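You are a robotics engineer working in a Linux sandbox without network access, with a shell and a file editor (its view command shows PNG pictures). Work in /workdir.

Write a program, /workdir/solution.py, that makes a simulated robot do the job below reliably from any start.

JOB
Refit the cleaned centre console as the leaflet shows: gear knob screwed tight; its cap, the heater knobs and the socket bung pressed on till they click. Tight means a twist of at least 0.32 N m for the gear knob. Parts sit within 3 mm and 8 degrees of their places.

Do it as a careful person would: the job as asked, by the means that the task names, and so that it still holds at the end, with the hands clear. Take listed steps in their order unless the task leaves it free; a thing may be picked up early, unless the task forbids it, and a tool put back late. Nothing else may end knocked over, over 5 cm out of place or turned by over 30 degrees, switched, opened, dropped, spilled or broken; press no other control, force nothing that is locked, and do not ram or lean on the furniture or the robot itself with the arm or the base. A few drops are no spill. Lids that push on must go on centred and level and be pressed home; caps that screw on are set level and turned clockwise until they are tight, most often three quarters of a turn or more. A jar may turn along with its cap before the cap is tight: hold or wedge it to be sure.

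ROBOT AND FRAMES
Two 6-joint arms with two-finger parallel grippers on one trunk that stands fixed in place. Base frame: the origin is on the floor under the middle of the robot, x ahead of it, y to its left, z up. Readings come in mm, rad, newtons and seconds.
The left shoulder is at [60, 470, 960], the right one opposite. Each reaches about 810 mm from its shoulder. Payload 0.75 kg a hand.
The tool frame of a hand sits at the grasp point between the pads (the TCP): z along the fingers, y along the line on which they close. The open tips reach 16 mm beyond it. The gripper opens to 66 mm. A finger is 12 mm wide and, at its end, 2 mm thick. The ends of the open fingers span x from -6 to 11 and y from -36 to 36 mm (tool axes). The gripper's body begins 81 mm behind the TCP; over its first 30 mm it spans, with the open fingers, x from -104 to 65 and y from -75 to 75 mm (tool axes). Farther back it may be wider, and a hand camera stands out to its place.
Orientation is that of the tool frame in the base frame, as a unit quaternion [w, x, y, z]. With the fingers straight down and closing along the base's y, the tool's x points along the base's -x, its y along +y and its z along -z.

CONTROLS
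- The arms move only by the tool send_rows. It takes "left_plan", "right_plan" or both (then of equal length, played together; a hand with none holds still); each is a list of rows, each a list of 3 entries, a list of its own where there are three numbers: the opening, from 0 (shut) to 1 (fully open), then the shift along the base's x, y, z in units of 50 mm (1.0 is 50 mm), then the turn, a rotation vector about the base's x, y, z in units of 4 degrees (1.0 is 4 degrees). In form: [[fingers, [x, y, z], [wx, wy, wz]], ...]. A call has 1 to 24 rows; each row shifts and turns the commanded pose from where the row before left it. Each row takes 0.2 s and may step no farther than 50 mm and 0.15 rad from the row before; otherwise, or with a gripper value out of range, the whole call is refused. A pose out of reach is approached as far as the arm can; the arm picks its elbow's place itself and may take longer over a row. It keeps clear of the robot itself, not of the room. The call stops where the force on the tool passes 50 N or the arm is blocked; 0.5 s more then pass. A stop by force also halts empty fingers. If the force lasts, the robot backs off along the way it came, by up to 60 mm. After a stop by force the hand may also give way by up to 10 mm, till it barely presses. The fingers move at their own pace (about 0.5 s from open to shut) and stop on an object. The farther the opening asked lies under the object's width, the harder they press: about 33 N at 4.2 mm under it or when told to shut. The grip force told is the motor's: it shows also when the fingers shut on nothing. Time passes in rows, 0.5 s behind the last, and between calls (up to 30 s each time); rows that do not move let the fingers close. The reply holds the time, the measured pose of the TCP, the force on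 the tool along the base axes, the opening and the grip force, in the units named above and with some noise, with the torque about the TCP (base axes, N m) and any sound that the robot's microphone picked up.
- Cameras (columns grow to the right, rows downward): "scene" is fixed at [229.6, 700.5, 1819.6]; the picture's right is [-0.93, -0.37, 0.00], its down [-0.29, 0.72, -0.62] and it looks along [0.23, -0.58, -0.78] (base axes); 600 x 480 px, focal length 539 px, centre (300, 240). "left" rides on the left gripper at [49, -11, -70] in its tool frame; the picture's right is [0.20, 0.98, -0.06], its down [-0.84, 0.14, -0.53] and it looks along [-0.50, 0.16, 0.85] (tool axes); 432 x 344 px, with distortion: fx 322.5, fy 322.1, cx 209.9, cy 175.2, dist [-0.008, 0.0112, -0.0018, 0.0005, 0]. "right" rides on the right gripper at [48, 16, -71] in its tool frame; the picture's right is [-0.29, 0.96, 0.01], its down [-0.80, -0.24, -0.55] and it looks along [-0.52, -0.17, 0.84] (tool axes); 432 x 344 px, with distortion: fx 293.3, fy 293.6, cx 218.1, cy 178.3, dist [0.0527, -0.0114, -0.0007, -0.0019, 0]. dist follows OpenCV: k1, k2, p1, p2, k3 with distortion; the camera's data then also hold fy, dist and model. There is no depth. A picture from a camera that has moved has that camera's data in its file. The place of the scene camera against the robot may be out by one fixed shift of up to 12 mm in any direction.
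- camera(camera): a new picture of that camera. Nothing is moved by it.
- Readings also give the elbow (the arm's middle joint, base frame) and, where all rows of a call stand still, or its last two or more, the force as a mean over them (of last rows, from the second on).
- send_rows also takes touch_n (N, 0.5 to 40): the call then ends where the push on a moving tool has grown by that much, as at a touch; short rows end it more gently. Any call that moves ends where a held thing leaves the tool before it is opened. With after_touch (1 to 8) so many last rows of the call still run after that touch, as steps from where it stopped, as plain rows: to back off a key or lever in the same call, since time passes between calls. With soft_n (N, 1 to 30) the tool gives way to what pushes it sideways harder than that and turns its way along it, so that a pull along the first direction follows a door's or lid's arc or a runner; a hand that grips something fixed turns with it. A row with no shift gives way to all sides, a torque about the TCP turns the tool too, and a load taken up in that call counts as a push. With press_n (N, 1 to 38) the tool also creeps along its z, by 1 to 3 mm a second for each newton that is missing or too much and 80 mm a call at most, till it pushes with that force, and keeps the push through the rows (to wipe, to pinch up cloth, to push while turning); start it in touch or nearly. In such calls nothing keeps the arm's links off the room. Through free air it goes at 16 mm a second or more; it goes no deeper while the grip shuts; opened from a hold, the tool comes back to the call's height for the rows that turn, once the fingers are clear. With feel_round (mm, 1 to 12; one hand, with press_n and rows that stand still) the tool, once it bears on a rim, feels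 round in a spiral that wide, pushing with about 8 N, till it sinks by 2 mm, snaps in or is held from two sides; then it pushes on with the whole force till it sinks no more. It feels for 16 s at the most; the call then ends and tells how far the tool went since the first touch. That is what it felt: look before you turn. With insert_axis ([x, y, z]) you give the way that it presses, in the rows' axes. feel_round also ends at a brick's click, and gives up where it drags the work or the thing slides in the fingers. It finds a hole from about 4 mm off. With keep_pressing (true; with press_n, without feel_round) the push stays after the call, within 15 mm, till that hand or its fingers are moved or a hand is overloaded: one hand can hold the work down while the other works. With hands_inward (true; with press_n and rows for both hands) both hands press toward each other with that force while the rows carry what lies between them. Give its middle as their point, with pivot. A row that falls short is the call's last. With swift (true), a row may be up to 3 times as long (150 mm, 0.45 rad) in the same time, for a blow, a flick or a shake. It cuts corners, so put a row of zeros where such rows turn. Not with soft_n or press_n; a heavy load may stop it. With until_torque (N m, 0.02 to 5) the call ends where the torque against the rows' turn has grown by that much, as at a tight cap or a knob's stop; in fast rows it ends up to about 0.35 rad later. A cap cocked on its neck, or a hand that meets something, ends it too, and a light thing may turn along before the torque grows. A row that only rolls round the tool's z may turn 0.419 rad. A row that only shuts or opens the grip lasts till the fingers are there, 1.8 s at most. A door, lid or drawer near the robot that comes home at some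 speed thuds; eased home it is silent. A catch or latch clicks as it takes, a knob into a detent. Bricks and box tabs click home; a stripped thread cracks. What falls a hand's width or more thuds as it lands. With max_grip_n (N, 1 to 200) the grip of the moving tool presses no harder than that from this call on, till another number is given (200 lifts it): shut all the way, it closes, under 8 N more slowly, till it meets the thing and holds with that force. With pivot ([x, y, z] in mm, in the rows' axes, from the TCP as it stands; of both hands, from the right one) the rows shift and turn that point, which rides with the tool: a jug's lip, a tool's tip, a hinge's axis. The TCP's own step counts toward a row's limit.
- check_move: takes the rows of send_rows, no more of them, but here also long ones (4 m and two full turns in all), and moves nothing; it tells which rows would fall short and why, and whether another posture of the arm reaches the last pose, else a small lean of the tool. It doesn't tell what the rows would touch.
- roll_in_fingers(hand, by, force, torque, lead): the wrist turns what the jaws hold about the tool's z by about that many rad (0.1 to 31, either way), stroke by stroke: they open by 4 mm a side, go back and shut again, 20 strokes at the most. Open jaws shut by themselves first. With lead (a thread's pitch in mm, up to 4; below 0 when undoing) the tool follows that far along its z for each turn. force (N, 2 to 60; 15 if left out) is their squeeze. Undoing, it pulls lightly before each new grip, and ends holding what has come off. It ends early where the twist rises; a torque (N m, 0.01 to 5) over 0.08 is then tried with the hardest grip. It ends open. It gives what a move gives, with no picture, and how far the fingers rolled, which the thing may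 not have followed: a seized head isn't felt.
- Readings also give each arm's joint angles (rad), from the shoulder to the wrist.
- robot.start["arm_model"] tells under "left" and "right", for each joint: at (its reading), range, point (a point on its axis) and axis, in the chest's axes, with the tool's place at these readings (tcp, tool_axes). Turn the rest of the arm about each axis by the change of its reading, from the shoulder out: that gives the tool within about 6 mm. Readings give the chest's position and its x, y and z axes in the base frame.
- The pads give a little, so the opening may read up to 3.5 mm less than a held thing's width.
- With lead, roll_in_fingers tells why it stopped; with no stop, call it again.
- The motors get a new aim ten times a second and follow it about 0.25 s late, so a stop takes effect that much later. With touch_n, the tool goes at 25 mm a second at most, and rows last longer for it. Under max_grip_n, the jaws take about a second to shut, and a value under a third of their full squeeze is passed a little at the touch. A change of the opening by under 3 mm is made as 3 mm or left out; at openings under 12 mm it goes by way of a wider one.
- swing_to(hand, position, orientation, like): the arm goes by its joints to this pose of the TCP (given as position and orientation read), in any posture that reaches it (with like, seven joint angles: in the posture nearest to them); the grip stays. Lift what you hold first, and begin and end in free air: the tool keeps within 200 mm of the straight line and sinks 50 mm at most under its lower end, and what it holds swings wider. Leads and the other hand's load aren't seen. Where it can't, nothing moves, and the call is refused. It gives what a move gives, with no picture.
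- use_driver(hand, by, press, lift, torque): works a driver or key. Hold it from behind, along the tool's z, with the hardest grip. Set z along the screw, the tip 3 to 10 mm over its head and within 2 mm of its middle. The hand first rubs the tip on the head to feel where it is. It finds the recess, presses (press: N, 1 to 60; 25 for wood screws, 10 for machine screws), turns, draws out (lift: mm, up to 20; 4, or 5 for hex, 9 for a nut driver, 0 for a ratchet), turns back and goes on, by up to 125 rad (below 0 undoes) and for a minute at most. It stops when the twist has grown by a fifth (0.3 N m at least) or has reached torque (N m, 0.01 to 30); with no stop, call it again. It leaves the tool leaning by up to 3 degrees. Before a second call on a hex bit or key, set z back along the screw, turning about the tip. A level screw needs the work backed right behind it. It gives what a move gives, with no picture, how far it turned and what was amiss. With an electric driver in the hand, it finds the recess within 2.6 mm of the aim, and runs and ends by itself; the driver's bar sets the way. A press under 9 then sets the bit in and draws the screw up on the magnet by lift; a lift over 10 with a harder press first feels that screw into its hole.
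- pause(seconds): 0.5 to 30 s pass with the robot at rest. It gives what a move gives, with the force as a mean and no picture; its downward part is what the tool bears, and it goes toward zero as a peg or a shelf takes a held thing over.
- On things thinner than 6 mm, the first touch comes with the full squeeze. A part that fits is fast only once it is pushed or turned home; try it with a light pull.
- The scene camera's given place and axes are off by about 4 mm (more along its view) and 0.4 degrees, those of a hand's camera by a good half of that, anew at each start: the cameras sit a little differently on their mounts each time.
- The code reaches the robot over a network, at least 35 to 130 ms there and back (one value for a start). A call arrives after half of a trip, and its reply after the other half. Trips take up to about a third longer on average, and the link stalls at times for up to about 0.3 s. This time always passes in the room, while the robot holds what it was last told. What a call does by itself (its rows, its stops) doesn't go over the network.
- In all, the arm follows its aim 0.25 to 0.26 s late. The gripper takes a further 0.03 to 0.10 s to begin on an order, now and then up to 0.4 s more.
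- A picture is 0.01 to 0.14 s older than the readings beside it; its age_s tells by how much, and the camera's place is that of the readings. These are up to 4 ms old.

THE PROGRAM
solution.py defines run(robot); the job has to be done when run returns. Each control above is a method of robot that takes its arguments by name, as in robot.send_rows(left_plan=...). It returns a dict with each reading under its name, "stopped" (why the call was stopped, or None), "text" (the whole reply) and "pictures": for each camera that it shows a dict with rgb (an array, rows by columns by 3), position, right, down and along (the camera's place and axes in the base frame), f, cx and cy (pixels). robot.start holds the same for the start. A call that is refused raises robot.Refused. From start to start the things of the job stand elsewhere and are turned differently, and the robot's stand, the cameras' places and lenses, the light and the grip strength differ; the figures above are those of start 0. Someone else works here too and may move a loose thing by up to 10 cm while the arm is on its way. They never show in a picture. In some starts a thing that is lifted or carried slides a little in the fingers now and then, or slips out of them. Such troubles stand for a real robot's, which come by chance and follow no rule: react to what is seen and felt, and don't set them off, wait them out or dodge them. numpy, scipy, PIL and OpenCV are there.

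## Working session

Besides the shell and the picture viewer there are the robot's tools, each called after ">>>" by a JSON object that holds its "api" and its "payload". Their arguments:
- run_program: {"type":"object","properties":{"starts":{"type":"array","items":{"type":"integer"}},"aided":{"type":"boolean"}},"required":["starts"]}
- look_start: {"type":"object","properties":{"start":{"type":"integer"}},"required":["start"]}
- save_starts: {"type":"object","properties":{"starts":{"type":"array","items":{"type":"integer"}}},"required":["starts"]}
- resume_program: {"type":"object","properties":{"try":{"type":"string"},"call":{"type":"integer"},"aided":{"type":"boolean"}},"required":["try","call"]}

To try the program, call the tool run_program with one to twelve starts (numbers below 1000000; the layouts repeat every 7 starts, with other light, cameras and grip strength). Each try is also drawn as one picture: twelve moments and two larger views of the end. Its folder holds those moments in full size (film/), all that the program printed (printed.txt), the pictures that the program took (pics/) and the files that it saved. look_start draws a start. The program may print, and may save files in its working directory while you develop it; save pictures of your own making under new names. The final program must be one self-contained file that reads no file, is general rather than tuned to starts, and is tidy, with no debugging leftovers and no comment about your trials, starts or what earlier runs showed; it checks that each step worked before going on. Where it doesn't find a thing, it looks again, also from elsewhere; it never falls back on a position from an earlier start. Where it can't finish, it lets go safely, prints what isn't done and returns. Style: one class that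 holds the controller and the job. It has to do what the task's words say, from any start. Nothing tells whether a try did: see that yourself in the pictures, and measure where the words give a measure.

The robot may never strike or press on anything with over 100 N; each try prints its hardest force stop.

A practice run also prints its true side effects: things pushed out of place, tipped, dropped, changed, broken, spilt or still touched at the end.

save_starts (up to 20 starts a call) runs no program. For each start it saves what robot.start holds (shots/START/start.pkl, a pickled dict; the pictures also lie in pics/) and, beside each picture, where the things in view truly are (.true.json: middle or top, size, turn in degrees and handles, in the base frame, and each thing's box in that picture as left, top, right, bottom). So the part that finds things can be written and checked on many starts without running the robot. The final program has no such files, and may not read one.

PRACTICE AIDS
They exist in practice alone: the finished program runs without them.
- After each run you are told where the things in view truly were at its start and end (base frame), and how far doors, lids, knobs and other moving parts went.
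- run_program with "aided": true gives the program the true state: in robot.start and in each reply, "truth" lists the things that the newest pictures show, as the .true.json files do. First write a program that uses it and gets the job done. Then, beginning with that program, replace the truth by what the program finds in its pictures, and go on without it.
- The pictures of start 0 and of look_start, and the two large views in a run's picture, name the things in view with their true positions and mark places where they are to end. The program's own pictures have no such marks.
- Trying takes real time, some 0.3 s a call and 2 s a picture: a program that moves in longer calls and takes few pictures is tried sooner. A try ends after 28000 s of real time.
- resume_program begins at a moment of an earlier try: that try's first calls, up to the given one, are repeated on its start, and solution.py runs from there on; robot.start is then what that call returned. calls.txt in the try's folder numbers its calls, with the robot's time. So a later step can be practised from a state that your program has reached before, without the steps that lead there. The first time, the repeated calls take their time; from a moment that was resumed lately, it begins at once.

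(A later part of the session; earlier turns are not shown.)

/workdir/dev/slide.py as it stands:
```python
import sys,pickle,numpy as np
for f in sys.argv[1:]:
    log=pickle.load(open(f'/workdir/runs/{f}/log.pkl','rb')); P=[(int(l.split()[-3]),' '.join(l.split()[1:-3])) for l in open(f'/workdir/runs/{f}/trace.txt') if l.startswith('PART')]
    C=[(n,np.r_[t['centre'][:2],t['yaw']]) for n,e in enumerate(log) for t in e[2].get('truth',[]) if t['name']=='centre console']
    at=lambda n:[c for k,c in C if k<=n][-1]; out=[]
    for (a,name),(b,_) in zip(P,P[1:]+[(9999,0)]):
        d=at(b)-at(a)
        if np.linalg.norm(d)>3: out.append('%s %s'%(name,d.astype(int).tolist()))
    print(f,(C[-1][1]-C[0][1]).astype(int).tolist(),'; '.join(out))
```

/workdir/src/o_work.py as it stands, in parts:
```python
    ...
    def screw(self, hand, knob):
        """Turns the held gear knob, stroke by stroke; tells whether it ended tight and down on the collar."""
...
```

>>> {"api": "run_program", "payload": {"starts": [77,78,79,80,81,84,85,86,87,88,89,90], "aided": true}}

```text
start 77: the program ran to its end; ended at 1545 s after 1224 calls; force stops 0; side effects: none; picture: runs/036_start77/film.png
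truly, at the start (base frame, mm): centre console middle [547.0, -70.0, 805.0], turned -80.0 degrees; red switch middle [545.0, 271.0, 755.0], turned -105.0 degrees; blue switch middle [446.0, 196.0, 755.0], turned -82.0 degrees; yellow switch middle [451.0, 373.0, 755.0], turned -102.0 degrees; orange switch middle [515.0, 212.0, 755.0], turned -132.0 degrees; green switch middle [519.0, 332.0, 755.0], turned -91.0 degrees; white switch middle [487.0, 259.0, 755.0], turned -85.0 degrees; cup liner middle [488.0, -359.0, 767.0], turned -78.0 degrees; cup liner middle [411.0, -478.0, 767.0], turned -82.0 degrees; coin holder middle [538.0, -497.0, 757.0], turned -74.0 degrees; gear gaiter middle [605.0, -371.0, 771.0], turned -100.0 degrees; gaiter collar middle [746.0, 319.0, 747.0], turned -89.0 degrees; gear knob middle [731.0, -341.0, 766.0], turned -93.0 degrees; knob cap middle [705.0, -502.0, 749.0], turned -100.0 degrees; heater knob middle [642.0, 216.0, 752.0], turned -97.0 degrees; heater knob middle [620.0, 314.0, 752.0], turned -83.0 degrees
truly, at the end (base frame, mm): centre console middle [546.0, -72.0, 805.0], turned -81.0 degrees; red switch middle [483.0, 40.0, 789.0], turned -81.0 degrees; blue switch middle [528.0, 47.0, 789.0], turned -81.0 degrees; yellow switch middle [572.0, 54.0, 789.0], turned -81.0 degrees; orange switch middle [509.0, -123.0, 789.0], turned -81.0 degrees; green switch middle [553.0, -116.0, 789.0], turned -81.0 degrees; white switch middle [597.0, -109.0, 789.0], turned -81.0 degrees; cup liner middle [523.0, -190.0, 777.0], turned -63.0 degrees; cup liner middle [603.0, -178.0, 777.0], turned 10.0 degrees; coin holder middle [575.0, -252.0, 788.0], turned -81.0 degrees; gear gaiter middle [541.0, -34.0, 813.0], turned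 -81.0 degrees; gaiter collar middle [540.0, -35.0, 847.0], turned -119.0 degrees; gear knob middle [540.0, -35.0, 877.0], turned 180.0 degrees; knob cap middle [540.0, -35.0, 904.0], turned -56.0 degrees; heater knob middle [571.0, 115.0, 801.0], turned -113.0 degrees; heater knob middle [465.0, 99.0, 801.0], turned -114.0 degrees
real 1853s

start 78: the program ran to its end; ended at 1458 s after 1087 calls; force stops 0; side effects: none; picture: runs/036_start78/film.png
truly, at the start (base frame, mm): centre console middle [504.0, -127.0, 789.0], turned -76.0 degrees; red switch middle [351.0, 226.0, 743.0], turned -100.0 degrees; blue switch middle [277.0, 12.0, 743.0], turned -88.0 degrees; yellow switch middle [360.0, 342.0, 743.0], turned -91.0 degrees; orange switch middle [253.0, 59.0, 743.0], turned -126.0 degrees; green switch middle [316.0, 84.0, 743.0], turned -124.0 degrees; white switch middle [307.0, 281.0, 743.0], turned -97.0 degrees; cup liner middle [373.0, -375.0, 754.0], turned -84.0 degrees; cup liner middle [423.0, -473.0, 754.0], turned -51.0 degrees; coin holder middle [608.0, -531.0, 744.0], turned -64.0 degrees; gear gaiter middle [548.0, -406.0, 757.0], turned -70.0 degrees; gaiter collar middle [599.0, 325.0, 735.0], turned -51.0 degrees; gear knob middle [723.0, -258.0, 753.0], turned -103.0 degrees; knob cap middle [722.0, -393.0, 738.0], turned -93.0 degrees; heater knob middle [429.0, 133.0, 740.0], turned -87.0 degrees; heater knob middle [446.0, 207.0, 740.0], turned -114.0 degrees
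truly, at the end (base frame, mm): centre console middle [508.0, -126.0, 789.0], turned -77.0 degrees; orange switch middle [477.0, -175.0, 774.0], turned -77.0 degrees; green switch middle [518.0, -166.0, 774.0], turned -77.0 degrees; white switch middle [558.0, -157.0, 774.0], turned -77.0 degrees; cup liner middle [495.0, -235.0, 763.0], turned -70.0 degrees; cup liner middle [568.0, -218.0, 763.0], turned -22.0 degrees; coin holder middle [546.0, -288.0, 773.0], turned -77.0 degrees; gear gaiter middle [501.0, -93.0, 795.0], turned -77.0 degrees; gaiter collar middle [501.0, -93.0, 827.0], turned -7.0 degrees; gear knob middle [501.0, -92.0, 854.0], turned 42.0 degrees; knob cap middle [501.0, -92.0, 879.0], turned -64.0 degrees
real 1707s

start 79: the program ran to its end; ended at 1472 s after 1171 calls; force stops 1, the hardest at 50 N; side effects: none; picture: runs/036_start79/film.png
truly, at the start (base frame, mm): centre console middle [584.0, -61.0, 803.0], turned -88.0 degrees; red switch middle [415.0, 225.0, 755.0], turned -100.0 degrees; blue switch middle [364.0, 31.0, 755.0], turned -50.0 degrees; white switch middle [478.0, 332.0, 755.0], turned -52.0 degrees; orange switch middle [317.0, 90.0, 755.0], turned -109.0 degrees; yellow switch middle [420.0, 319.0, 755.0], turned -87.0 degrees; green switch middle [309.0, 242.0, 755.0], turned -79.0 degrees; cup liner middle [477.0, -387.0, 766.0], turned -85.0 degrees; cup liner middle [543.0, -533.0, 766.0], turned -80.0 degrees; coin holder middle [662.0, -495.0, 756.0], turned -74.0 degrees; gear gaiter middle [602.0, -405.0, 769.0], turned -73.0 degrees; gaiter collar middle [681.0, 296.0, 746.0], turned -103.0 degrees; gear knob middle [743.0, -304.0, 765.0], turned -68.0 degrees; knob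 cap middle [673.0, -346.0, 749.0], turned -90.0 degrees; heater knob middle [557.0, 239.0, 751.0], turned -44.0 degrees; heater knob middle [475.0, 240.0, 751.0], turned -80.0 degrees
truly, at the end (base frame, mm): centre console middle [588.0, -65.0, 803.0], turned -89.0 degrees; red switch middle [541.0, 52.0, 787.0], turned -89.0 degrees; blue switch middle [586.0, 53.0, 787.0], turned -89.0 degrees; white switch middle [630.0, 54.0, 787.0], turned -89.0 degrees; orange switch middle [544.0, -110.0, 787.0], turned -89.0 degrees; yellow switch middle [588.0, -109.0, 787.0], turned -89.0 degrees; green switch middle [632.0, -108.0, 787.0], turned -89.0 degrees; cup liner middle [629.0, -175.0, 776.0], turned 3.0 degrees; cup liner middle [549.0, -177.0, 776.0], turned -37.0 degrees; coin holder middle [591.0, -244.0, 786.0], turned -89.0 degrees; gear gaiter middle [586.0, -28.0, 811.0], turned -89.0 degrees; gaiter collar middle [586.0, -28.0, 844.0], turned -90.0 degrees; gear knob middle [587.0, -28.0, 874.0], turned 179.0 degrees; knob cap middle [587.0, -28.0, 901.0], turned -106.0 degrees; heater knob middle [638.0, 113.0, 799.0], turned 15.0 degrees; heater knob middle [532.0, 112.0, 799.0], turned -96.0 degrees
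real 1768s

start 80: the program ran to its end; ended at 1772 s after 1303 calls; force stops 0; side effects: none; picture: runs/036_start80/film.png
truly, at the start (base frame, mm): centre console middle [522.0, -181.0, 791.0], turned -97.0 degrees; red switch middle [495.0, 214.0, 748.0], turned -105.0 degrees; blue switch middle [420.0, 96.0, 748.0], turned -105.0 degrees; green switch middle [418.0, 150.0, 748.0], turned -90.0 degrees; orange switch middle [513.0, 101.0, 748.0], turned -92.0 degrees; yellow switch middle [481.0, 318.0, 748.0], turned -94.0 degrees; white switch middle [617.0, 313.0, 748.0], turned -129.0 degrees; cup liner middle [369.0, -329.0, 758.0], turned -71.0 degrees; cup liner middle [361.0, -418.0, 758.0], turned -81.0 degrees; coin holder middle [512.0, -556.0, 749.0], turned -101.0 degrees; gear gaiter middle [470.0, -457.0, 761.0], turned -87.0 degrees; gaiter collar middle [740.0, 256.0, 740.0], turned -99.0 degrees; gear knob middle [625.0, -442.0, 757.0], turned -112.0 degrees; knob cap middle [726.0, -423.0, 742.0], turned -79.0 degrees; heater knob middle [550.0, 194.0, 745.0], turned -93.0 degrees; heater knob middle [550.0, 248.0, 745.0], turned -77.0 degrees
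truly, at the end (base frame, mm): centre console middle [512.0, -182.0, 791.0], turned -95.0 degrees; red switch middle [483.0, -72.0, 777.0], turned -95.0 degrees; blue switch middle [523.0, -76.0, 777.0], turned -95.0 degrees; orange switch middle [470.0, -217.0, 777.0], turned -95.0 degrees; yellow switch middle [509.0, -221.0, 777.0], turned -95.0 degrees; cup liner middle [467.0, -277.0, 767.0], turned -70.0 degrees; cup liner middle [539.0, -284.0, 768.0], turned -64.0 degrees; coin holder middle [498.0, -342.0, 776.0], turned -95.0 degrees; gear gaiter middle [516.0, -149.0, 798.0], turned -95.0 degrees; gaiter collar middle [516.0, -149.0, 828.0], turned -93.0 degrees; gear knob middle [515.0, -149.0, 855.0], turned 156.0 degrees; knob cap middle [515.0, -149.0, 878.0], turned -32.0 degrees; heater knob middle [480.0, -19.0, 788.0], turned -151.0 degrees; heater knob middle [574.0, -28.0, 788.0], turned -139.0 degrees; socket bung middle [527.0, -23.0, 777.0], turned -128.0 degrees
real 1918s

start 81: the program ran to its end; ended at 1582 s after 1246 calls; force stops 1, the hardest at 50 N; side effects: none; picture: runs/036_start81/film.png
truly, at the start (base frame, mm): centre console middle [521.0, -13.0, 800.0], turned -101.0 degrees; red switch middle [483.0, 301.0, 755.0], turned -80.0 degrees; blue switch middle [365.0, 231.0, 755.0], turned -118.0 degrees; green switch middle [384.0, 312.0, 755.0], turned -123.0 degrees; orange switch middle [415.0, 217.0, 755.0], turned -96.0 degrees; white switch middle [503.0, 344.0, 755.0], turned -81.0 degrees; yellow switch middle [414.0, 414.0, 755.0], turned -79.0 degrees; cup liner middle [493.0, -314.0, 766.0], turned -74.0 degrees; cup liner middle [506.0, -438.0, 766.0], turned -46.0 degrees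; coin holder middle [619.0, -435.0, 756.0], turned -90.0 degrees; gear gaiter middle [587.0, -311.0, 769.0], turned -81.0 degrees; gaiter collar middle [647.0, 392.0, 747.0], turned -94.0 degrees; gear knob middle [686.0, -283.0, 765.0], turned -115.0 degrees; knob cap middle [675.0, -363.0, 750.0], turned -101.0 degrees; heater knob middle [678.0, 161.0, 752.0], turned -48.0 degrees; heater knob middle [586.0, 262.0, 752.0], turned -66.0 degrees
truly, at the end (base frame, mm): centre console middle [526.0, -12.0, 800.0], turned -101.0 degrees; red switch middle [508.0, 102.0, 785.0], turned -102.0 degrees; blue switch middle [548.0, 94.0, 785.0], turned -102.0 degrees; green switch middle [587.0, 86.0, 785.0], turned -102.0 degrees; orange switch middle [479.0, -44.0, 785.0], turned -101.0 degrees; white switch middle [518.0, -52.0, 785.0], turned -101.0 degrees; yellow switch middle [558.0, -60.0, 785.0], turned -101.0 degrees; cup liner middle [470.0, -104.0, 775.0], turned -59.0 degrees; cup liner middle [542.0, -119.0, 775.0], turned -32.0 degrees; coin holder middle [493.0, -173.0, 784.0], turned -101.0 degrees; gear gaiter middle [533.0, 22.0, 806.0], turned -101.0 degrees; gaiter collar middle [533.0, 21.0, 837.0], turned -94.0 degrees; gear knob middle [533.0, 21.0, 864.0], turned 52.0 degrees; knob cap middle [533.0, 21.0, 889.0], turned -102.0 degrees; heater knob middle [511.0, 157.0, 796.0], turned -14.0 degrees; heater knob middle [606.0, 138.0, 796.0], turned -51.0 degrees
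real 1917s

start 84: the program ran to its end; ended at 1527 s after 1223 calls; force stops 1, the hardest at 50 N; side effects: none; picture: runs/036_start84/film.png
truly, at the start (base frame, mm): centre console middle [547.0, -70.0, 805.0], turned -80.0 degrees; red switch middle [545.0, 271.0, 755.0], turned -105.0 degrees; blue switch middle [446.0, 196.0, 755.0], turned -82.0 degrees; yellow switch middle [451.0, 373.0, 755.0], turned -102.0 degrees; orange switch middle [515.0, 212.0, 755.0], turned -132.0 degrees; green switch middle [519.0, 332.0, 755.0], turned -91.0 degrees; white switch middle [487.0, 259.0, 755.0], turned -85.0 degrees; cup liner middle [488.0, -359.0, 767.0], turned -78.0 degrees; cup liner middle [411.0, -478.0, 767.0], turned -82.0 degrees; coin holder middle [538.0, -497.0, 757.0], turned -74.0 degrees; gear gaiter middle [605.0, -371.0, 771.0], turned -100.0 degrees; gaiter collar middle [746.0, 319.0, 747.0], turned -89.0 degrees; gear knob middle [731.0, -341.0, 766.0], turned -93.0 degrees; knob cap middle [705.0, -502.0, 749.0], turned -100.0 degrees; heater knob middle [642.0, 216.0, 752.0], turned -97.0 degrees; heater knob middle [620.0, 314.0, 752.0], turned -83.0 degrees
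truly, at the end (base frame, mm): centre console middle [546.0, -70.0, 805.0], turned -81.0 degrees; red switch middle [483.0, 41.0, 789.0], turned -81.0 degrees; blue switch middle [526.0, 49.0, 789.0], turned -81.0 degrees; yellow switch middle [571.0, 56.0, 789.0], turned -81.0 degrees; orange switch middle [510.0, -121.0, 789.0], turned -81.0 degrees; green switch middle [554.0, -114.0, 789.0], turned -81.0 degrees; white switch middle [598.0, -107.0, 789.0], turned -81.0 degrees; cup liner middle [525.0, -188.0, 777.0], turned -62.0 degrees; cup liner middle [605.0, -175.0, 777.0], turned 10.0 degrees; coin holder middle [577.0, -250.0, 788.0], turned -81.0 degrees; gear gaiter middle [541.0, -32.0, 813.0], turned -81.0 degrees; gaiter collar middle [540.0, -33.0, 847.0], turned -119.0 degrees; gear knob middle [540.0, -33.0, 877.0], turned -176.0 degrees; knob cap middle [540.0, -33.0, 904.0], turned -41.0 degrees; heater knob middle [464.0, 100.0, 801.0], turned -126.0 degrees; heater knob middle [570.0, 118.0, 801.0], turned -98.0 degrees
real 1759s

start 85: the program ran to its end; ended at 1480 s after 1179 calls; force stops 0; side effects: none; picture: runs/036_start85/film.png
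truly, at the start (base frame, mm): centre console middle [504.0, -127.0, 789.0], turned -76.0 degrees; red switch middle [351.0, 226.0, 743.0], turned -100.0 degrees; blue switch middle [277.0, 12.0, 743.0], turned -88.0 degrees; yellow switch middle [360.0, 342.0, 743.0], turned -91.0 degrees; orange switch middle [253.0, 59.0, 743.0], turned -126.0 degrees; green switch middle [316.0, 84.0, 743.0], turned -124.0 degrees; white switch middle [307.0, 281.0, 743.0], turned -97.0 degrees; cup liner middle [373.0, -375.0, 754.0], turned -84.0 degrees; cup liner middle [423.0, -473.0, 754.0], turned -51.0 degrees; coin holder middle [608.0, -530.0, 744.0], turned -64.0 degrees; gear gaiter middle [548.0, -406.0, 757.0], turned -70.0 degrees; gaiter collar middle [599.0, 325.0, 735.0], turned -51.0 degrees; gear knob middle [723.0, -258.0, 753.0], turned -103.0 degrees; knob cap middle [722.0, -393.0, 738.0], turned -93.0 degrees; heater knob middle [429.0, 133.0, 740.0], turned -87.0 degrees; heater knob middle [446.0, 207.0, 740.0], turned -114.0 degrees
truly, at the end (base frame, mm): centre console middle [542.0, -127.0, 789.0], turned -78.0 degrees; red switch middle [479.0, -28.0, 774.0], turned -78.0 degrees; blue switch middle [519.0, -18.0, 774.0], turned -78.0 degrees; yellow switch middle [560.0, -10.0, 774.0], turned -78.0 degrees; orange switch middle [510.0, -176.0, 774.0], turned -78.0 degrees; green switch middle [550.0, -167.0, 774.0], turned -78.0 degrees; white switch middle [591.0, -158.0, 774.0], turned -78.0 degrees; cup liner middle [527.0, -235.0, 763.0], turned -86.0 degrees; cup liner middle [601.0, -220.0, 763.0], turned -23.0 degrees; coin holder middle [577.0, -290.0, 773.0], turned -78.0 degrees; gear gaiter middle [535.0, -93.0, 795.0], turned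 -78.0 degrees; gaiter collar middle [535.0, -93.0, 827.0], turned 12.0 degrees; gear knob middle [535.0, -93.0, 854.0], turned 40.0 degrees; knob cap middle [535.0, -93.0, 879.0], turned -65.0 degrees; heater knob middle [556.0, 45.0, 785.0], turned -148.0 degrees; heater knob middle [460.0, 25.0, 785.0], turned -129.0 degrees
real 1774s

start 86: the program ran to its end; ended at 1482 s after 1181 calls; force stops 0; side effects: none; picture: runs/036_start86/film.png
truly, at the start (base frame, mm): centre console middle [585.0, -60.0, 803.0], turned -88.0 degrees; red switch middle [415.0, 225.0, 755.0], turned -99.0 degrees; blue switch middle [363.0, 32.0, 755.0], turned -50.0 degrees; white switch middle [478.0, 332.0, 755.0], turned -52.0 degrees; orange switch middle [317.0, 90.0, 755.0], turned -109.0 degrees; yellow switch middle [420.0, 319.0, 755.0], turned -87.0 degrees; green switch middle [308.0, 242.0, 755.0], turned -79.0 degrees; cup liner middle [477.0, -387.0, 766.0], turned -85.0 degrees; cup liner middle [543.0, -533.0, 766.0], turned -80.0 degrees; coin holder middle [662.0, -494.0, 756.0], turned -74.0 degrees; gear gaiter middle [602.0, -405.0, 769.0], turned -73.0 degrees; gaiter collar middle [681.0, 296.0, 746.0], turned -103.0 degrees; gear knob middle [743.0, -303.0, 765.0], turned -68.0 degrees; knob cap middle [673.0, -346.0, 749.0], turned -90.0 degrees; heater knob middle [556.0, 239.0, 751.0], turned -44.0 degrees; heater knob middle [474.0, 240.0, 751.0], turned -80.0 degrees
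truly, at the end (base frame, mm): centre console middle [586.0, -62.0, 803.0], turned -88.0 degrees; red switch middle [538.0, 56.0, 787.0], turned -88.0 degrees; blue switch middle [582.0, 57.0, 787.0], turned -88.0 degrees; white switch middle [626.0, 58.0, 787.0], turned -88.0 degrees; orange switch middle [544.0, -107.0, 787.0], turned -88.0 degrees; yellow switch middle [588.0, -105.0, 787.0], turned -88.0 degrees; green switch middle [632.0, -104.0, 787.0], turned -88.0 degrees; cup liner middle [630.0, -171.0, 776.0], turned 5.0 degrees; cup liner middle [550.0, -174.0, 776.0], turned -35.0 degrees; coin holder middle [593.0, -241.0, 786.0], turned -88.0 degrees; gear gaiter middle [585.0, -24.0, 811.0], turned -88.0 degrees; gaiter collar middle [585.0, -24.0, 844.0], turned -84.0 degrees; gear knob middle [585.0, -25.0, 874.0], turned -178.0 degrees; knob cap middle [585.0, -25.0, 901.0], turned -105.0 degrees; heater knob middle [527.0, 114.0, 799.0], turned -59.0 degrees; heater knob middle [633.0, 118.0, 799.0], turned 9.0 degrees
real 1835s

start 87: the program ran to its end; ended at 1817 s after 1305 calls; force stops 0; side effects: none; picture: runs/036_start87/film.png
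truly, at the start (base frame, mm): centre console middle [522.0, -181.0, 791.0], turned -97.0 degrees; red switch middle [495.0, 214.0, 748.0], turned -105.0 degrees; blue switch middle [420.0, 96.0, 748.0], turned -105.0 degrees; green switch middle [418.0, 150.0, 748.0], turned -90.0 degrees; orange switch middle [513.0, 100.0, 748.0], turned -92.0 degrees; yellow switch middle [481.0, 318.0, 748.0], turned -94.0 degrees; white switch middle [617.0, 313.0, 748.0], turned -129.0 degrees; cup liner middle [369.0, -329.0, 758.0], turned -71.0 degrees; cup liner middle [361.0, -419.0, 758.0], turned -81.0 degrees; coin holder middle [512.0, -556.0, 749.0], turned -101.0 degrees; gear gaiter middle [470.0, -457.0, 761.0], turned -87.0 degrees; gaiter collar middle [740.0, 256.0, 740.0], turned -99.0 degrees; gear knob middle [625.0, -442.0, 757.0], turned -112.0 degrees; knob cap middle [726.0, -423.0, 742.0], turned -79.0 degrees; heater knob middle [550.0, 194.0, 745.0], turned -93.0 degrees; heater knob middle [550.0, 248.0, 745.0], turned -77.0 degrees
truly, at the end (base frame, mm): centre console middle [515.0, -181.0, 791.0], turned -96.0 degrees; red switch middle [487.0, -71.0, 777.0], turned -96.0 degrees; blue switch middle [527.0, -75.0, 777.0], turned -96.0 degrees; green switch middle [566.0, -79.0, 777.0], turned -96.0 degrees; orange switch middle [471.0, -216.0, 777.0], turned -96.0 degrees; yellow switch middle [511.0, -220.0, 777.0], turned -96.0 degrees; cup liner middle [469.0, -276.0, 767.0], turned -67.0 degrees; cup liner middle [540.0, -283.0, 767.0], turned -65.0 degrees; coin holder middle [498.0, -340.0, 776.0], turned -96.0 degrees; gear gaiter middle [519.0, -147.0, 798.0], turned -96.0 degrees; gaiter collar middle [519.0, -148.0, 828.0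], turned -98.0 degrees; gear knob middle [519.0, -148.0, 855.0], turned 153.0 degrees; knob cap middle [519.0, -148.0, 878.0], turned -49.0 degrees; heater knob middle [485.0, -17.0, 788.0], turned -152.0 degrees; heater knob middle [579.0, -27.0, 788.0], turned -166.0 degrees; socket bung middle [532.0, -22.0, 777.0], turned -129.0 degrees
real 1924s

start 88: the program ran to its end; ended at 1588 s after 1236 calls; force stops 0; side effects: none; picture: runs/036_start88/film.png
truly, at the start (base frame, mm): centre console middle [521.0, -13.0, 800.0], turned -101.0 degrees; red switch middle [483.0, 301.0, 755.0], turned -80.0 degrees; blue switch middle [365.0, 231.0, 755.0], turned -118.0 degrees; green switch middle [384.0, 312.0, 755.0], turned -123.0 degrees; orange switch middle [415.0, 217.0, 755.0], turned -96.0 degrees; white switch middle [503.0, 344.0, 755.0], turned -81.0 degrees; yellow switch middle [414.0, 414.0, 755.0], turned -79.0 degrees; cup liner middle [493.0, -314.0, 766.0], turned -74.0 degrees; cup liner middle [506.0, -438.0, 766.0], turned -46.0 degrees; coin holder middle [619.0, -435.0, 756.0], turned -90.0 degrees; gear gaiter middle [587.0, -311.0, 769.0], turned -81.0 degrees; gaiter collar middle [647.0, 392.0, 747.0], turned -94.0 degrees; gear knob middle [686.0, -283.0, 765.0], turned -115.0 degrees; knob cap middle [675.0, -363.0, 750.0], turned -101.0 degrees; heater knob middle [678.0, 161.0, 752.0], turned -48.0 degrees; heater knob middle [586.0, 262.0, 752.0], turned -66.0 degrees
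truly, at the end (base frame, mm): centre console middle [523.0, -13.0, 800.0], turned -101.0 degrees; blue switch middle [545.0, 93.0, 785.0], turned -101.0 degrees; green switch middle [584.0, 85.0, 785.0], turned -101.0 degrees; orange switch middle [476.0, -46.0, 785.0], turned -101.0 degrees; white switch middle [516.0, -53.0, 785.0], turned -101.0 degrees; yellow switch middle [556.0, -61.0, 785.0], turned -101.0 degrees; cup liner middle [468.0, -105.0, 774.0], turned -59.0 degrees; cup liner middle [539.0, -120.0, 774.0], turned -17.0 degrees; coin holder middle [492.0, -175.0, 784.0], turned -101.0 degrees; gear gaiter middle [530.0, 20.0, 806.0], turned -101.0 degrees; gaiter collar middle [530.0, 20.0, 837.0], turned -92.0 degrees; gear knob middle [530.0, 20.0, 864.0], turned 76.0 degrees; knob cap middle [530.0, 20.0, 889.0], turned -116.0 degrees; heater knob middle [603.0, 137.0, 796.0], turned -74.0 degrees; heater knob middle [508.0, 156.0, 796.0], turned -83.0 degrees; socket bung middle [555.0, 146.0, 786.0], turned -4.0 degrees
real 1888s

start 89: the program ran to its end; ended at 1417 s after 1127 calls; force stops 1, the hardest at 50 N; side effects: none; picture: runs/036_start89/film.png
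truly, at the start (base frame, mm): centre console middle [497.0, -20.0, 805.0], turned -91.0 degrees; red switch middle [423.0, 317.0, 761.0], turned -93.0 degrees; blue switch middle [360.0, 195.0, 761.0], turned -85.0 degrees; green switch middle [377.0, 373.0, 761.0], turned -73.0 degrees; orange switch middle [449.0, 256.0, 761.0], turned -83.0 degrees; white switch middle [461.0, 412.0, 761.0], turned -102.0 degrees; yellow switch middle [384.0, 453.0, 761.0], turned -110.0 degrees; cup liner middle [435.0, -297.0, 771.0], turned -97.0 degrees; cup liner middle [437.0, -403.0, 771.0], turned -79.0 degrees; coin holder middle [589.0, -416.0, 762.0], turned -103.0 degrees; gear gaiter middle [558.0, -323.0, 774.0], turned -76.0 degrees; gaiter collar middle [618.0, 451.0, 753.0], turned -57.0 degrees; gear knob middle [665.0, -291.0, 770.0], turned -88.0 degrees; knob cap middle [733.0, -366.0, 755.0], turned -99.0 degrees; heater knob middle [541.0, 326.0, 758.0], turned -88.0 degrees; heater knob middle [541.0, 407.0, 758.0], turned -66.0 degrees
truly, at the end (base frame, mm): centre console middle [495.0, -21.0, 805.0], turned -92.0 degrees; red switch middle [459.0, 90.0, 791.0], turned -92.0 degrees; blue switch middle [499.0, 88.0, 791.0], turned -92.0 degrees; green switch middle [540.0, 86.0, 791.0], turned -92.0 degrees; orange switch middle [453.0, -60.0, 791.0], turned -92.0 degrees; white switch middle [493.0, -61.0, 791.0], turned -92.0 degrees; yellow switch middle [534.0, -63.0, 791.0], turned -92.0 degrees; cup liner middle [454.0, -121.0, 780.0], turned -82.0 degrees; cup liner middle [527.0, -125.0, 780.0], turned -51.0 degrees; coin holder middle [489.0, -185.0, 790.0], turned -92.0 degrees; gear gaiter middle [496.0, 14.0, 812.0], turned -92.0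 degrees; gaiter collar middle [496.0, 13.0, 843.0], turned -134.0 degrees; gear knob middle [496.0, 13.0, 870.0], turned -105.0 degrees; knob cap middle [496.0, 13.0, 895.0], turned -55.0 degrees; heater knob middle [453.0, 144.0, 802.0], turned -105.0 degrees; heater knob middle [550.0, 140.0, 802.0], turned -97.0 degrees
real 1557s

start 90: the program ran to its end; ended at 1240 s after 838 calls; force stops 0; side effects: console liner1 is still touched; picture: runs/036_start90/film.png
truly, at the start (base frame, mm): centre console middle [533.0, -30.0, 785.0], turned -69.0 degrees; red switch middle [468.0, 206.0, 742.0], turned -73.0 degrees; blue switch middle [380.0, 196.0, 742.0], turned -72.0 degrees; green switch middle [403.0, 279.0, 742.0], turned -90.0 degrees; orange switch middle [320.0, 217.0, 742.0], turned -73.0 degrees; white switch middle [280.0, 336.0, 742.0], turned -113.0 degrees; yellow switch middle [332.0, 343.0, 742.0], turned -44.0 degrees; cup liner middle [410.0, -238.0, 753.0], turned -56.0 degrees; cup liner middle [479.0, -333.0, 753.0], turned -49.0 degrees; coin holder middle [572.0, -411.0, 743.0], turned -46.0 degrees; gear gaiter middle [572.0, -288.0, 755.0], turned -58.0 degrees; gaiter collar middle [668.0, 382.0, 735.0], turned -70.0 degrees; gear knob middle [675.0, -252.0, 752.0], turned -99.0 degrees; knob cap middle [744.0, -391.0, 737.0], turned -107.0 degrees; heater knob middle [523.0, 309.0, 740.0], turned -83.0 degrees; heater knob middle [570.0, 346.0, 740.0], turned -102.0 degrees
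truly, at the end (base frame, mm): centre console middle [517.0, -42.0, 785.0], turned -75.0 degrees; red switch middle [454.0, 49.0, 771.0], turned -75.0 degrees; blue switch middle [492.0, 59.0, 771.0], turned -75.0 degrees; green switch middle [529.0, 69.0, 771.0], turned -75.0 degrees; white switch middle [527.0, -79.0, 771.0], turned -75.0 degrees; yellow switch middle [565.0, -70.0, 771.0], turned -76.0 degrees; cup liner middle [410.0, -238.0, 753.0], turned -56.0 degrees; cup liner middle [293.0, -543.0, 988.0], turned -141.0 degrees; coin holder middle [572.0, -411.0, 743.0], turned -46.0 degrees; gear gaiter middle [572.0, -288.0, 755.0], turned -58.0 degrees; gaiter collar middle [668.0, 382.0, 735.0], turned -70.0 degrees; gear knob middle [675.0, -252.0, 752.0], turned -99.0 degrees; knob cap middle [744.0, -391.0, 737.0], turned -107.0 degrees; heater knob middle [523.0, 122.0, 782.0], turned -105.0 degrees; heater knob middle [433.0, 98.0, 782.0], turned -124.0 degrees; socket bung middle [478.0, 110.0, 771.0], turned -136.0 degrees
Stopped because the cup liner was not found. Not fitted: cup liner, cup liner, coin holder, gaiter, collar, gear knob, knob cap.
real 1216s
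```

```bash
cd /workdir && cat > dev/all.sh <<'E'
cd /workdir; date; python dev/sm.py $(cd runs; ls -d $1_*) 2>&1 | cut -c1-240 | grep -vE '^gear knob [0-9]+: \S+ m[7-9]. h[7-9].(~2)? h[7-9].( s-?[0-9])+ screw[0-9]+ \.+( c[23])? i-?0\..\([7-9].\)$'; python dev/slide.py $(cd runs; ls -d $1_*) | grep '] [a-z]'; for d in runs/$1_*; do echo -n "${d##*start}:" $(grep -c snap $d/trace.txt) $(grep -c pop $d/trace.txt) $(grep -h thud $d/trace.txt) $(grep ' turn ' $d/trace.txt | tail -1 | grep -oE '[0-9]+\] [0-9.]+$' | cut -d']' -f1) "; "; done
E
bash dev/all.sh 036
```

```text
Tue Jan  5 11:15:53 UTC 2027
== 036_start77
socket bung 415: L40/3.2(rest) m90 h84 h67 s1 L8/0.9 m90 h87 h90 s12 snap P29 i-0.3(94)
heater knob 497: L16/1.4 m94 h93~2 h94 s11 s1 snap P32 i0.3(96)
cup liner 591: R16/2.5 m90 h90 h87 s36 P37 c4 i-0.4(87)
collar 763: L36/4.8 m96 h77 h83 s27 h83 s10 s0 i0.4(72)
== 036_start78
green switch 263: R12/2.0 m06!265 SEARCH265 L0/0.3(rest) m78 h99 h93 s-1 R0/1.0 m84 h97 h93 s-0 i-2.1(99)
gear knob 726: R40/3.4 m89 h32 h84 s-1 screw752 ..................... i0.3(84)
== 036_start79
white switch 83: L46/5.4 m15!86 SEARCH86 L44/5.2 m91 h96 h88 s12 s0 i0.5(98)
blue switch 117: L32/3.3 m95 creep!127 L32/3.3 m94 creep!138 L32/3.3 m92 h95 h94 s13 s-0 i1.2(96)
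red switch 174: L20/2.7 m89 h99 h95 s13 s11 h95 s0 i0.3(97)
orange switch 366: R16/1.8 m94 h95 h95~4 s12 s0 i0.7(99)
socket bung 398: L32/3.9 m89 h90 h88~3 s5 snap P19 c5 i0.1(96)
heater knob 444: L28/3.0 m94 h38 h91 s12 s2 snap P24 i1.2(95)
cup liner 527: R20/2.9 m93 h84 h87 s42 s35 P29 c4 i-0.4(92)
cup liner 579: R4/1.4 m93 h89 h73 s35 <619 6 (right): F 50 N (the readings are from after the sto None> P4 i-0.2(93)
coin holder 623: R8/1.2 m95 h83~2 h92 s1 i0.9(94)
knob cap 1122: R32/5.5 m86 h76 h43 s2 snap P27 i0.2(88)
== 036_start80
cup liner 695: R0/1.3 m94 h91 h86 s31 P36 i1.0(92)
== 036_start81
green switch 80: L20/4.0 m84 h99 h91 creep!103 s13 s1 i-0.1(94)
red switch 151: L8/1.5 m99 h99 h94~2 s16 h97 s0 i0.1(96)
yellow switch 196: L0/0.2(rest) m87 h98 h98 creep!223 s-0 R28/2.5 m94 h97 h96 s14 s12 s1 i0.2(99)
white switch 280: L0/0.3(rest) m04!283 SEARCH283 L0/0.3(rest) m98 h97 h97 s0 R24/2.2 m98 h96~3 h92 s0 i0.1(99)
orange switch 351: L32/4.3 m93 h99 h94 c4 s16 s12 s0 i-0.3(97)
socket bung 386: L50/5.4(rest) m90 h37 h38 s-1 L8/1.0 m90 h85 h92 s13 s6 snap P24 i0.3(97)
heater knob 464: aside heater knob m75 h76 h34 s0 L20/1.8 m91 h86 h88 s3 snap P26 i1.2(96)
cup liner 586: R12/2.1 m83 h83 h82 s26 <624 6 (right): F 50 N (the readings are from after the sto None> P3 i0.3(91)
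coin holder 683: R4/1.0 m98 h89 h92 c! creep!708 s1 i0.3(99)
collar 762: L24/3.4 m96 h95 h94 c4 s-0 i0.1(75)
gear knob 797: R36/2.5 m89 h78 h70~2/t4 s4 s-0 screw826 .................................. c2 i-0.0(89)
knob cap 1212: R36/5.5 m87 h77 h70 snap s0 P6 i0.3(98)
== 036_start84
socket bung 427: L40/3.2(rest) m15!430 SEARCH430 L20/2.2 m90 h83 h88 s11 snap P28 i-0.2(96)
heater knob 522: L16/1.4 m93 h90~3 h85 s2 snap P26 i0.3(94)
cup liner 563: R16/2.5 m89 h88 h84 s35 P38 <617 1 (right): F 50 N (the readings are from after the sto None> i-0.6(85)
collar 748: L36/5.1 m87 h76 h87 s0 i0.4(64)
knob cap 1170: R28/3.3 m96 h92 h91 s5 h90 s5 s2 snap P16 i0.3(98)
== 036_start85
yellow switch 82: L28/3.2 m85 h94 h82 s14 h86 s17 s12 s1 c4 i0.5(99)
red switch 174: L16/2.8 m90 h99 h97 creep!196 s0 c5 i0.4(96)
white switch 210: L0/0.5(rest) m96 h97 h97 s0 R8/1.2 m90 h90 h88 s16 s12 s1 c4 i0.3(100)
green switch 288: R12/2.3 m85 h98 h90~4 s12 s-0 i0.3(90)
orange switch 323: R0/1.3 m89 h98 h86~12 s15 s10 h82~7/t13 creep!361 s15 s13 h66~6/t20 s10 P38 c6 i0.0(98)
collar 716: L44/6.1 m87 h77~2 h80 s10 s1 c4 iinf(73)@757 R12/2.3 m69 h89 h92 s-0 c3 i0.0(68)
== 036_start86
white switch 80: L44/5.4 m93 h88 h84 creep!101 s15 s13 s-0 i0.1(99)
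yellow switch 258: L0/0.3(rest) m25!262 SEARCH262 L0/0.4(rest) m86 h96 h96 s-1 R20/2.0 m95 h94 h92 s1 i1.3(99)
gaiter 620: R36/2.6 m87 h80 h81~6 s0 i0.5(83)
collar 664: L44/5.8 m87 h83~4 h79/t4 s9 h69~2 s9 s-0 i-0.5(79)
knob cap 1111: R32/5.6 m88 h83 h43 s6 h41 s5 h41 s5 s2 snap P33 i0.5(82)
== 036_start87
blue switch 146: L0/0.2(rest) m33!150 SEARCH150 L0/0.3(rest) m92 h99 h99 s-0 R20/1.9 m96 h99 h95 s1 i0.7(88)
red switch 224: L0/0.3(rest) m98 h100 h99 s-0 R12/1.5 m99 h99 h97 creep!283 s0 i-0.1(98)
white switch 299: L4/0.3(rest) m89 h94 h95~2 creep!330 s-0 R4/1.1 m90 h97 h93 s1 i0.3(99)
cup liner 748: R0/1.3 m74 h83~4 h82 s28 P42 i0.3(95)
gaiter 845: R8/0.5 m88 h94 h93~7 s0 i-0.3(83)
gear knob 957: R8/0.3 m90 h82 h41/t4 s4 s-3 screw988 .................... i-0.1(79)
== 036_start88
socket bung 366: L50/5.1(rest) m88 h75 h71 s-1 L8/1.0 m89 h89 h90 s11 s5 P40 i1.9(95) s6 snap P15 i0.0(95)
heater knob 461: L32/6.2 m89 h79 h87 s11 s6 P42 i1.5(94) s5 snap P25 i0.5(96)
heater knob 532: L4/0.9 m94 h97 h94 s1 P39 i0.7(94) s4 snap P27 i-0.2(94)
knob cap 1199: R32/5.0 m86 h78 h70 snap s-0 P10 i0.3(93)
== 036_start89
green switch 88: L12/2.3 m87 h97 h88 s13 s12 h87 s13 s1 i0.5(95)
white switch 278: L0/0.3(rest) m90 h99 h98 creep!300 s2 R12/1.4 m98 h98 h92 s1 i0.9(100)
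cup liner 553: R4/1.7 m95 h84 h85 s31 <608 2 (right): F 50 N (the readings are from after the sto None> P0 i-0.0(94)
collar 735: L20/2.9 m98 h95 h94 s25 s10 s1 i0.7(69)
== 036_start90
blue switch 127: L12/2.0 m06!129 SEARCH129 L8/2.3 m81 h98 h95 s12 h94 s10 s-1 i0.5(91)
yellow switch 217: L0/0.3(rest) m94 h99 h99 s1 R28/2.6 m95 h98 h87 creep!280 s11 s1 i1.2(97)
heater knob 483: L4/0.9 m96 h94 h94 s12 h94 s10 s2 snap P20 i0.3(95)
cup liner 580: R24/3.2 m93 h84 h83 s30 P39 c33 c! c! iinf(07)@653/t9 SEARCH653
036_start77 [-1, -2, -1] cup liner [-3, -1, -1]
036_start79 [4, -4, -1] cup liner [-3, -1, -1]; gear knob [-2, -3, 0]
036_start80 [-10, -1, 2] gear knob [-10, -2, 2]
036_start81 [5, 1, 0] gear knob [-3, 0, 1]
036_start85 [38, 0, -2] red switch [2, -3, 0]; white switch [4, 0, 0]; orange switch [5, 1, 0]; collar [4, -1, -1]; gear knob [12, 2, 0]; knob cap [3, 2, -1]
036_start87 [-7, 0, 1] gear knob [-8, 0, 1]
036_start89 [-2, -1, -1] gear knob [-4, -2, -1]
036_start90 [-16, -12, -6] cup liner [-19, -15, -7]
77: 4 0 83 ; 78: 4 0 80 ; 79: 4 0 111 ; 80: 4 0 89 ; 81: 4 0 86 ; 84: 4 0 91 ; 85: 4 0 96 ; 86: 4 0 99 ; 87: 4 0 94 ; 88: 4 0 78 ; 89: 4 0 93 ; 90: 3 0 ; 
```

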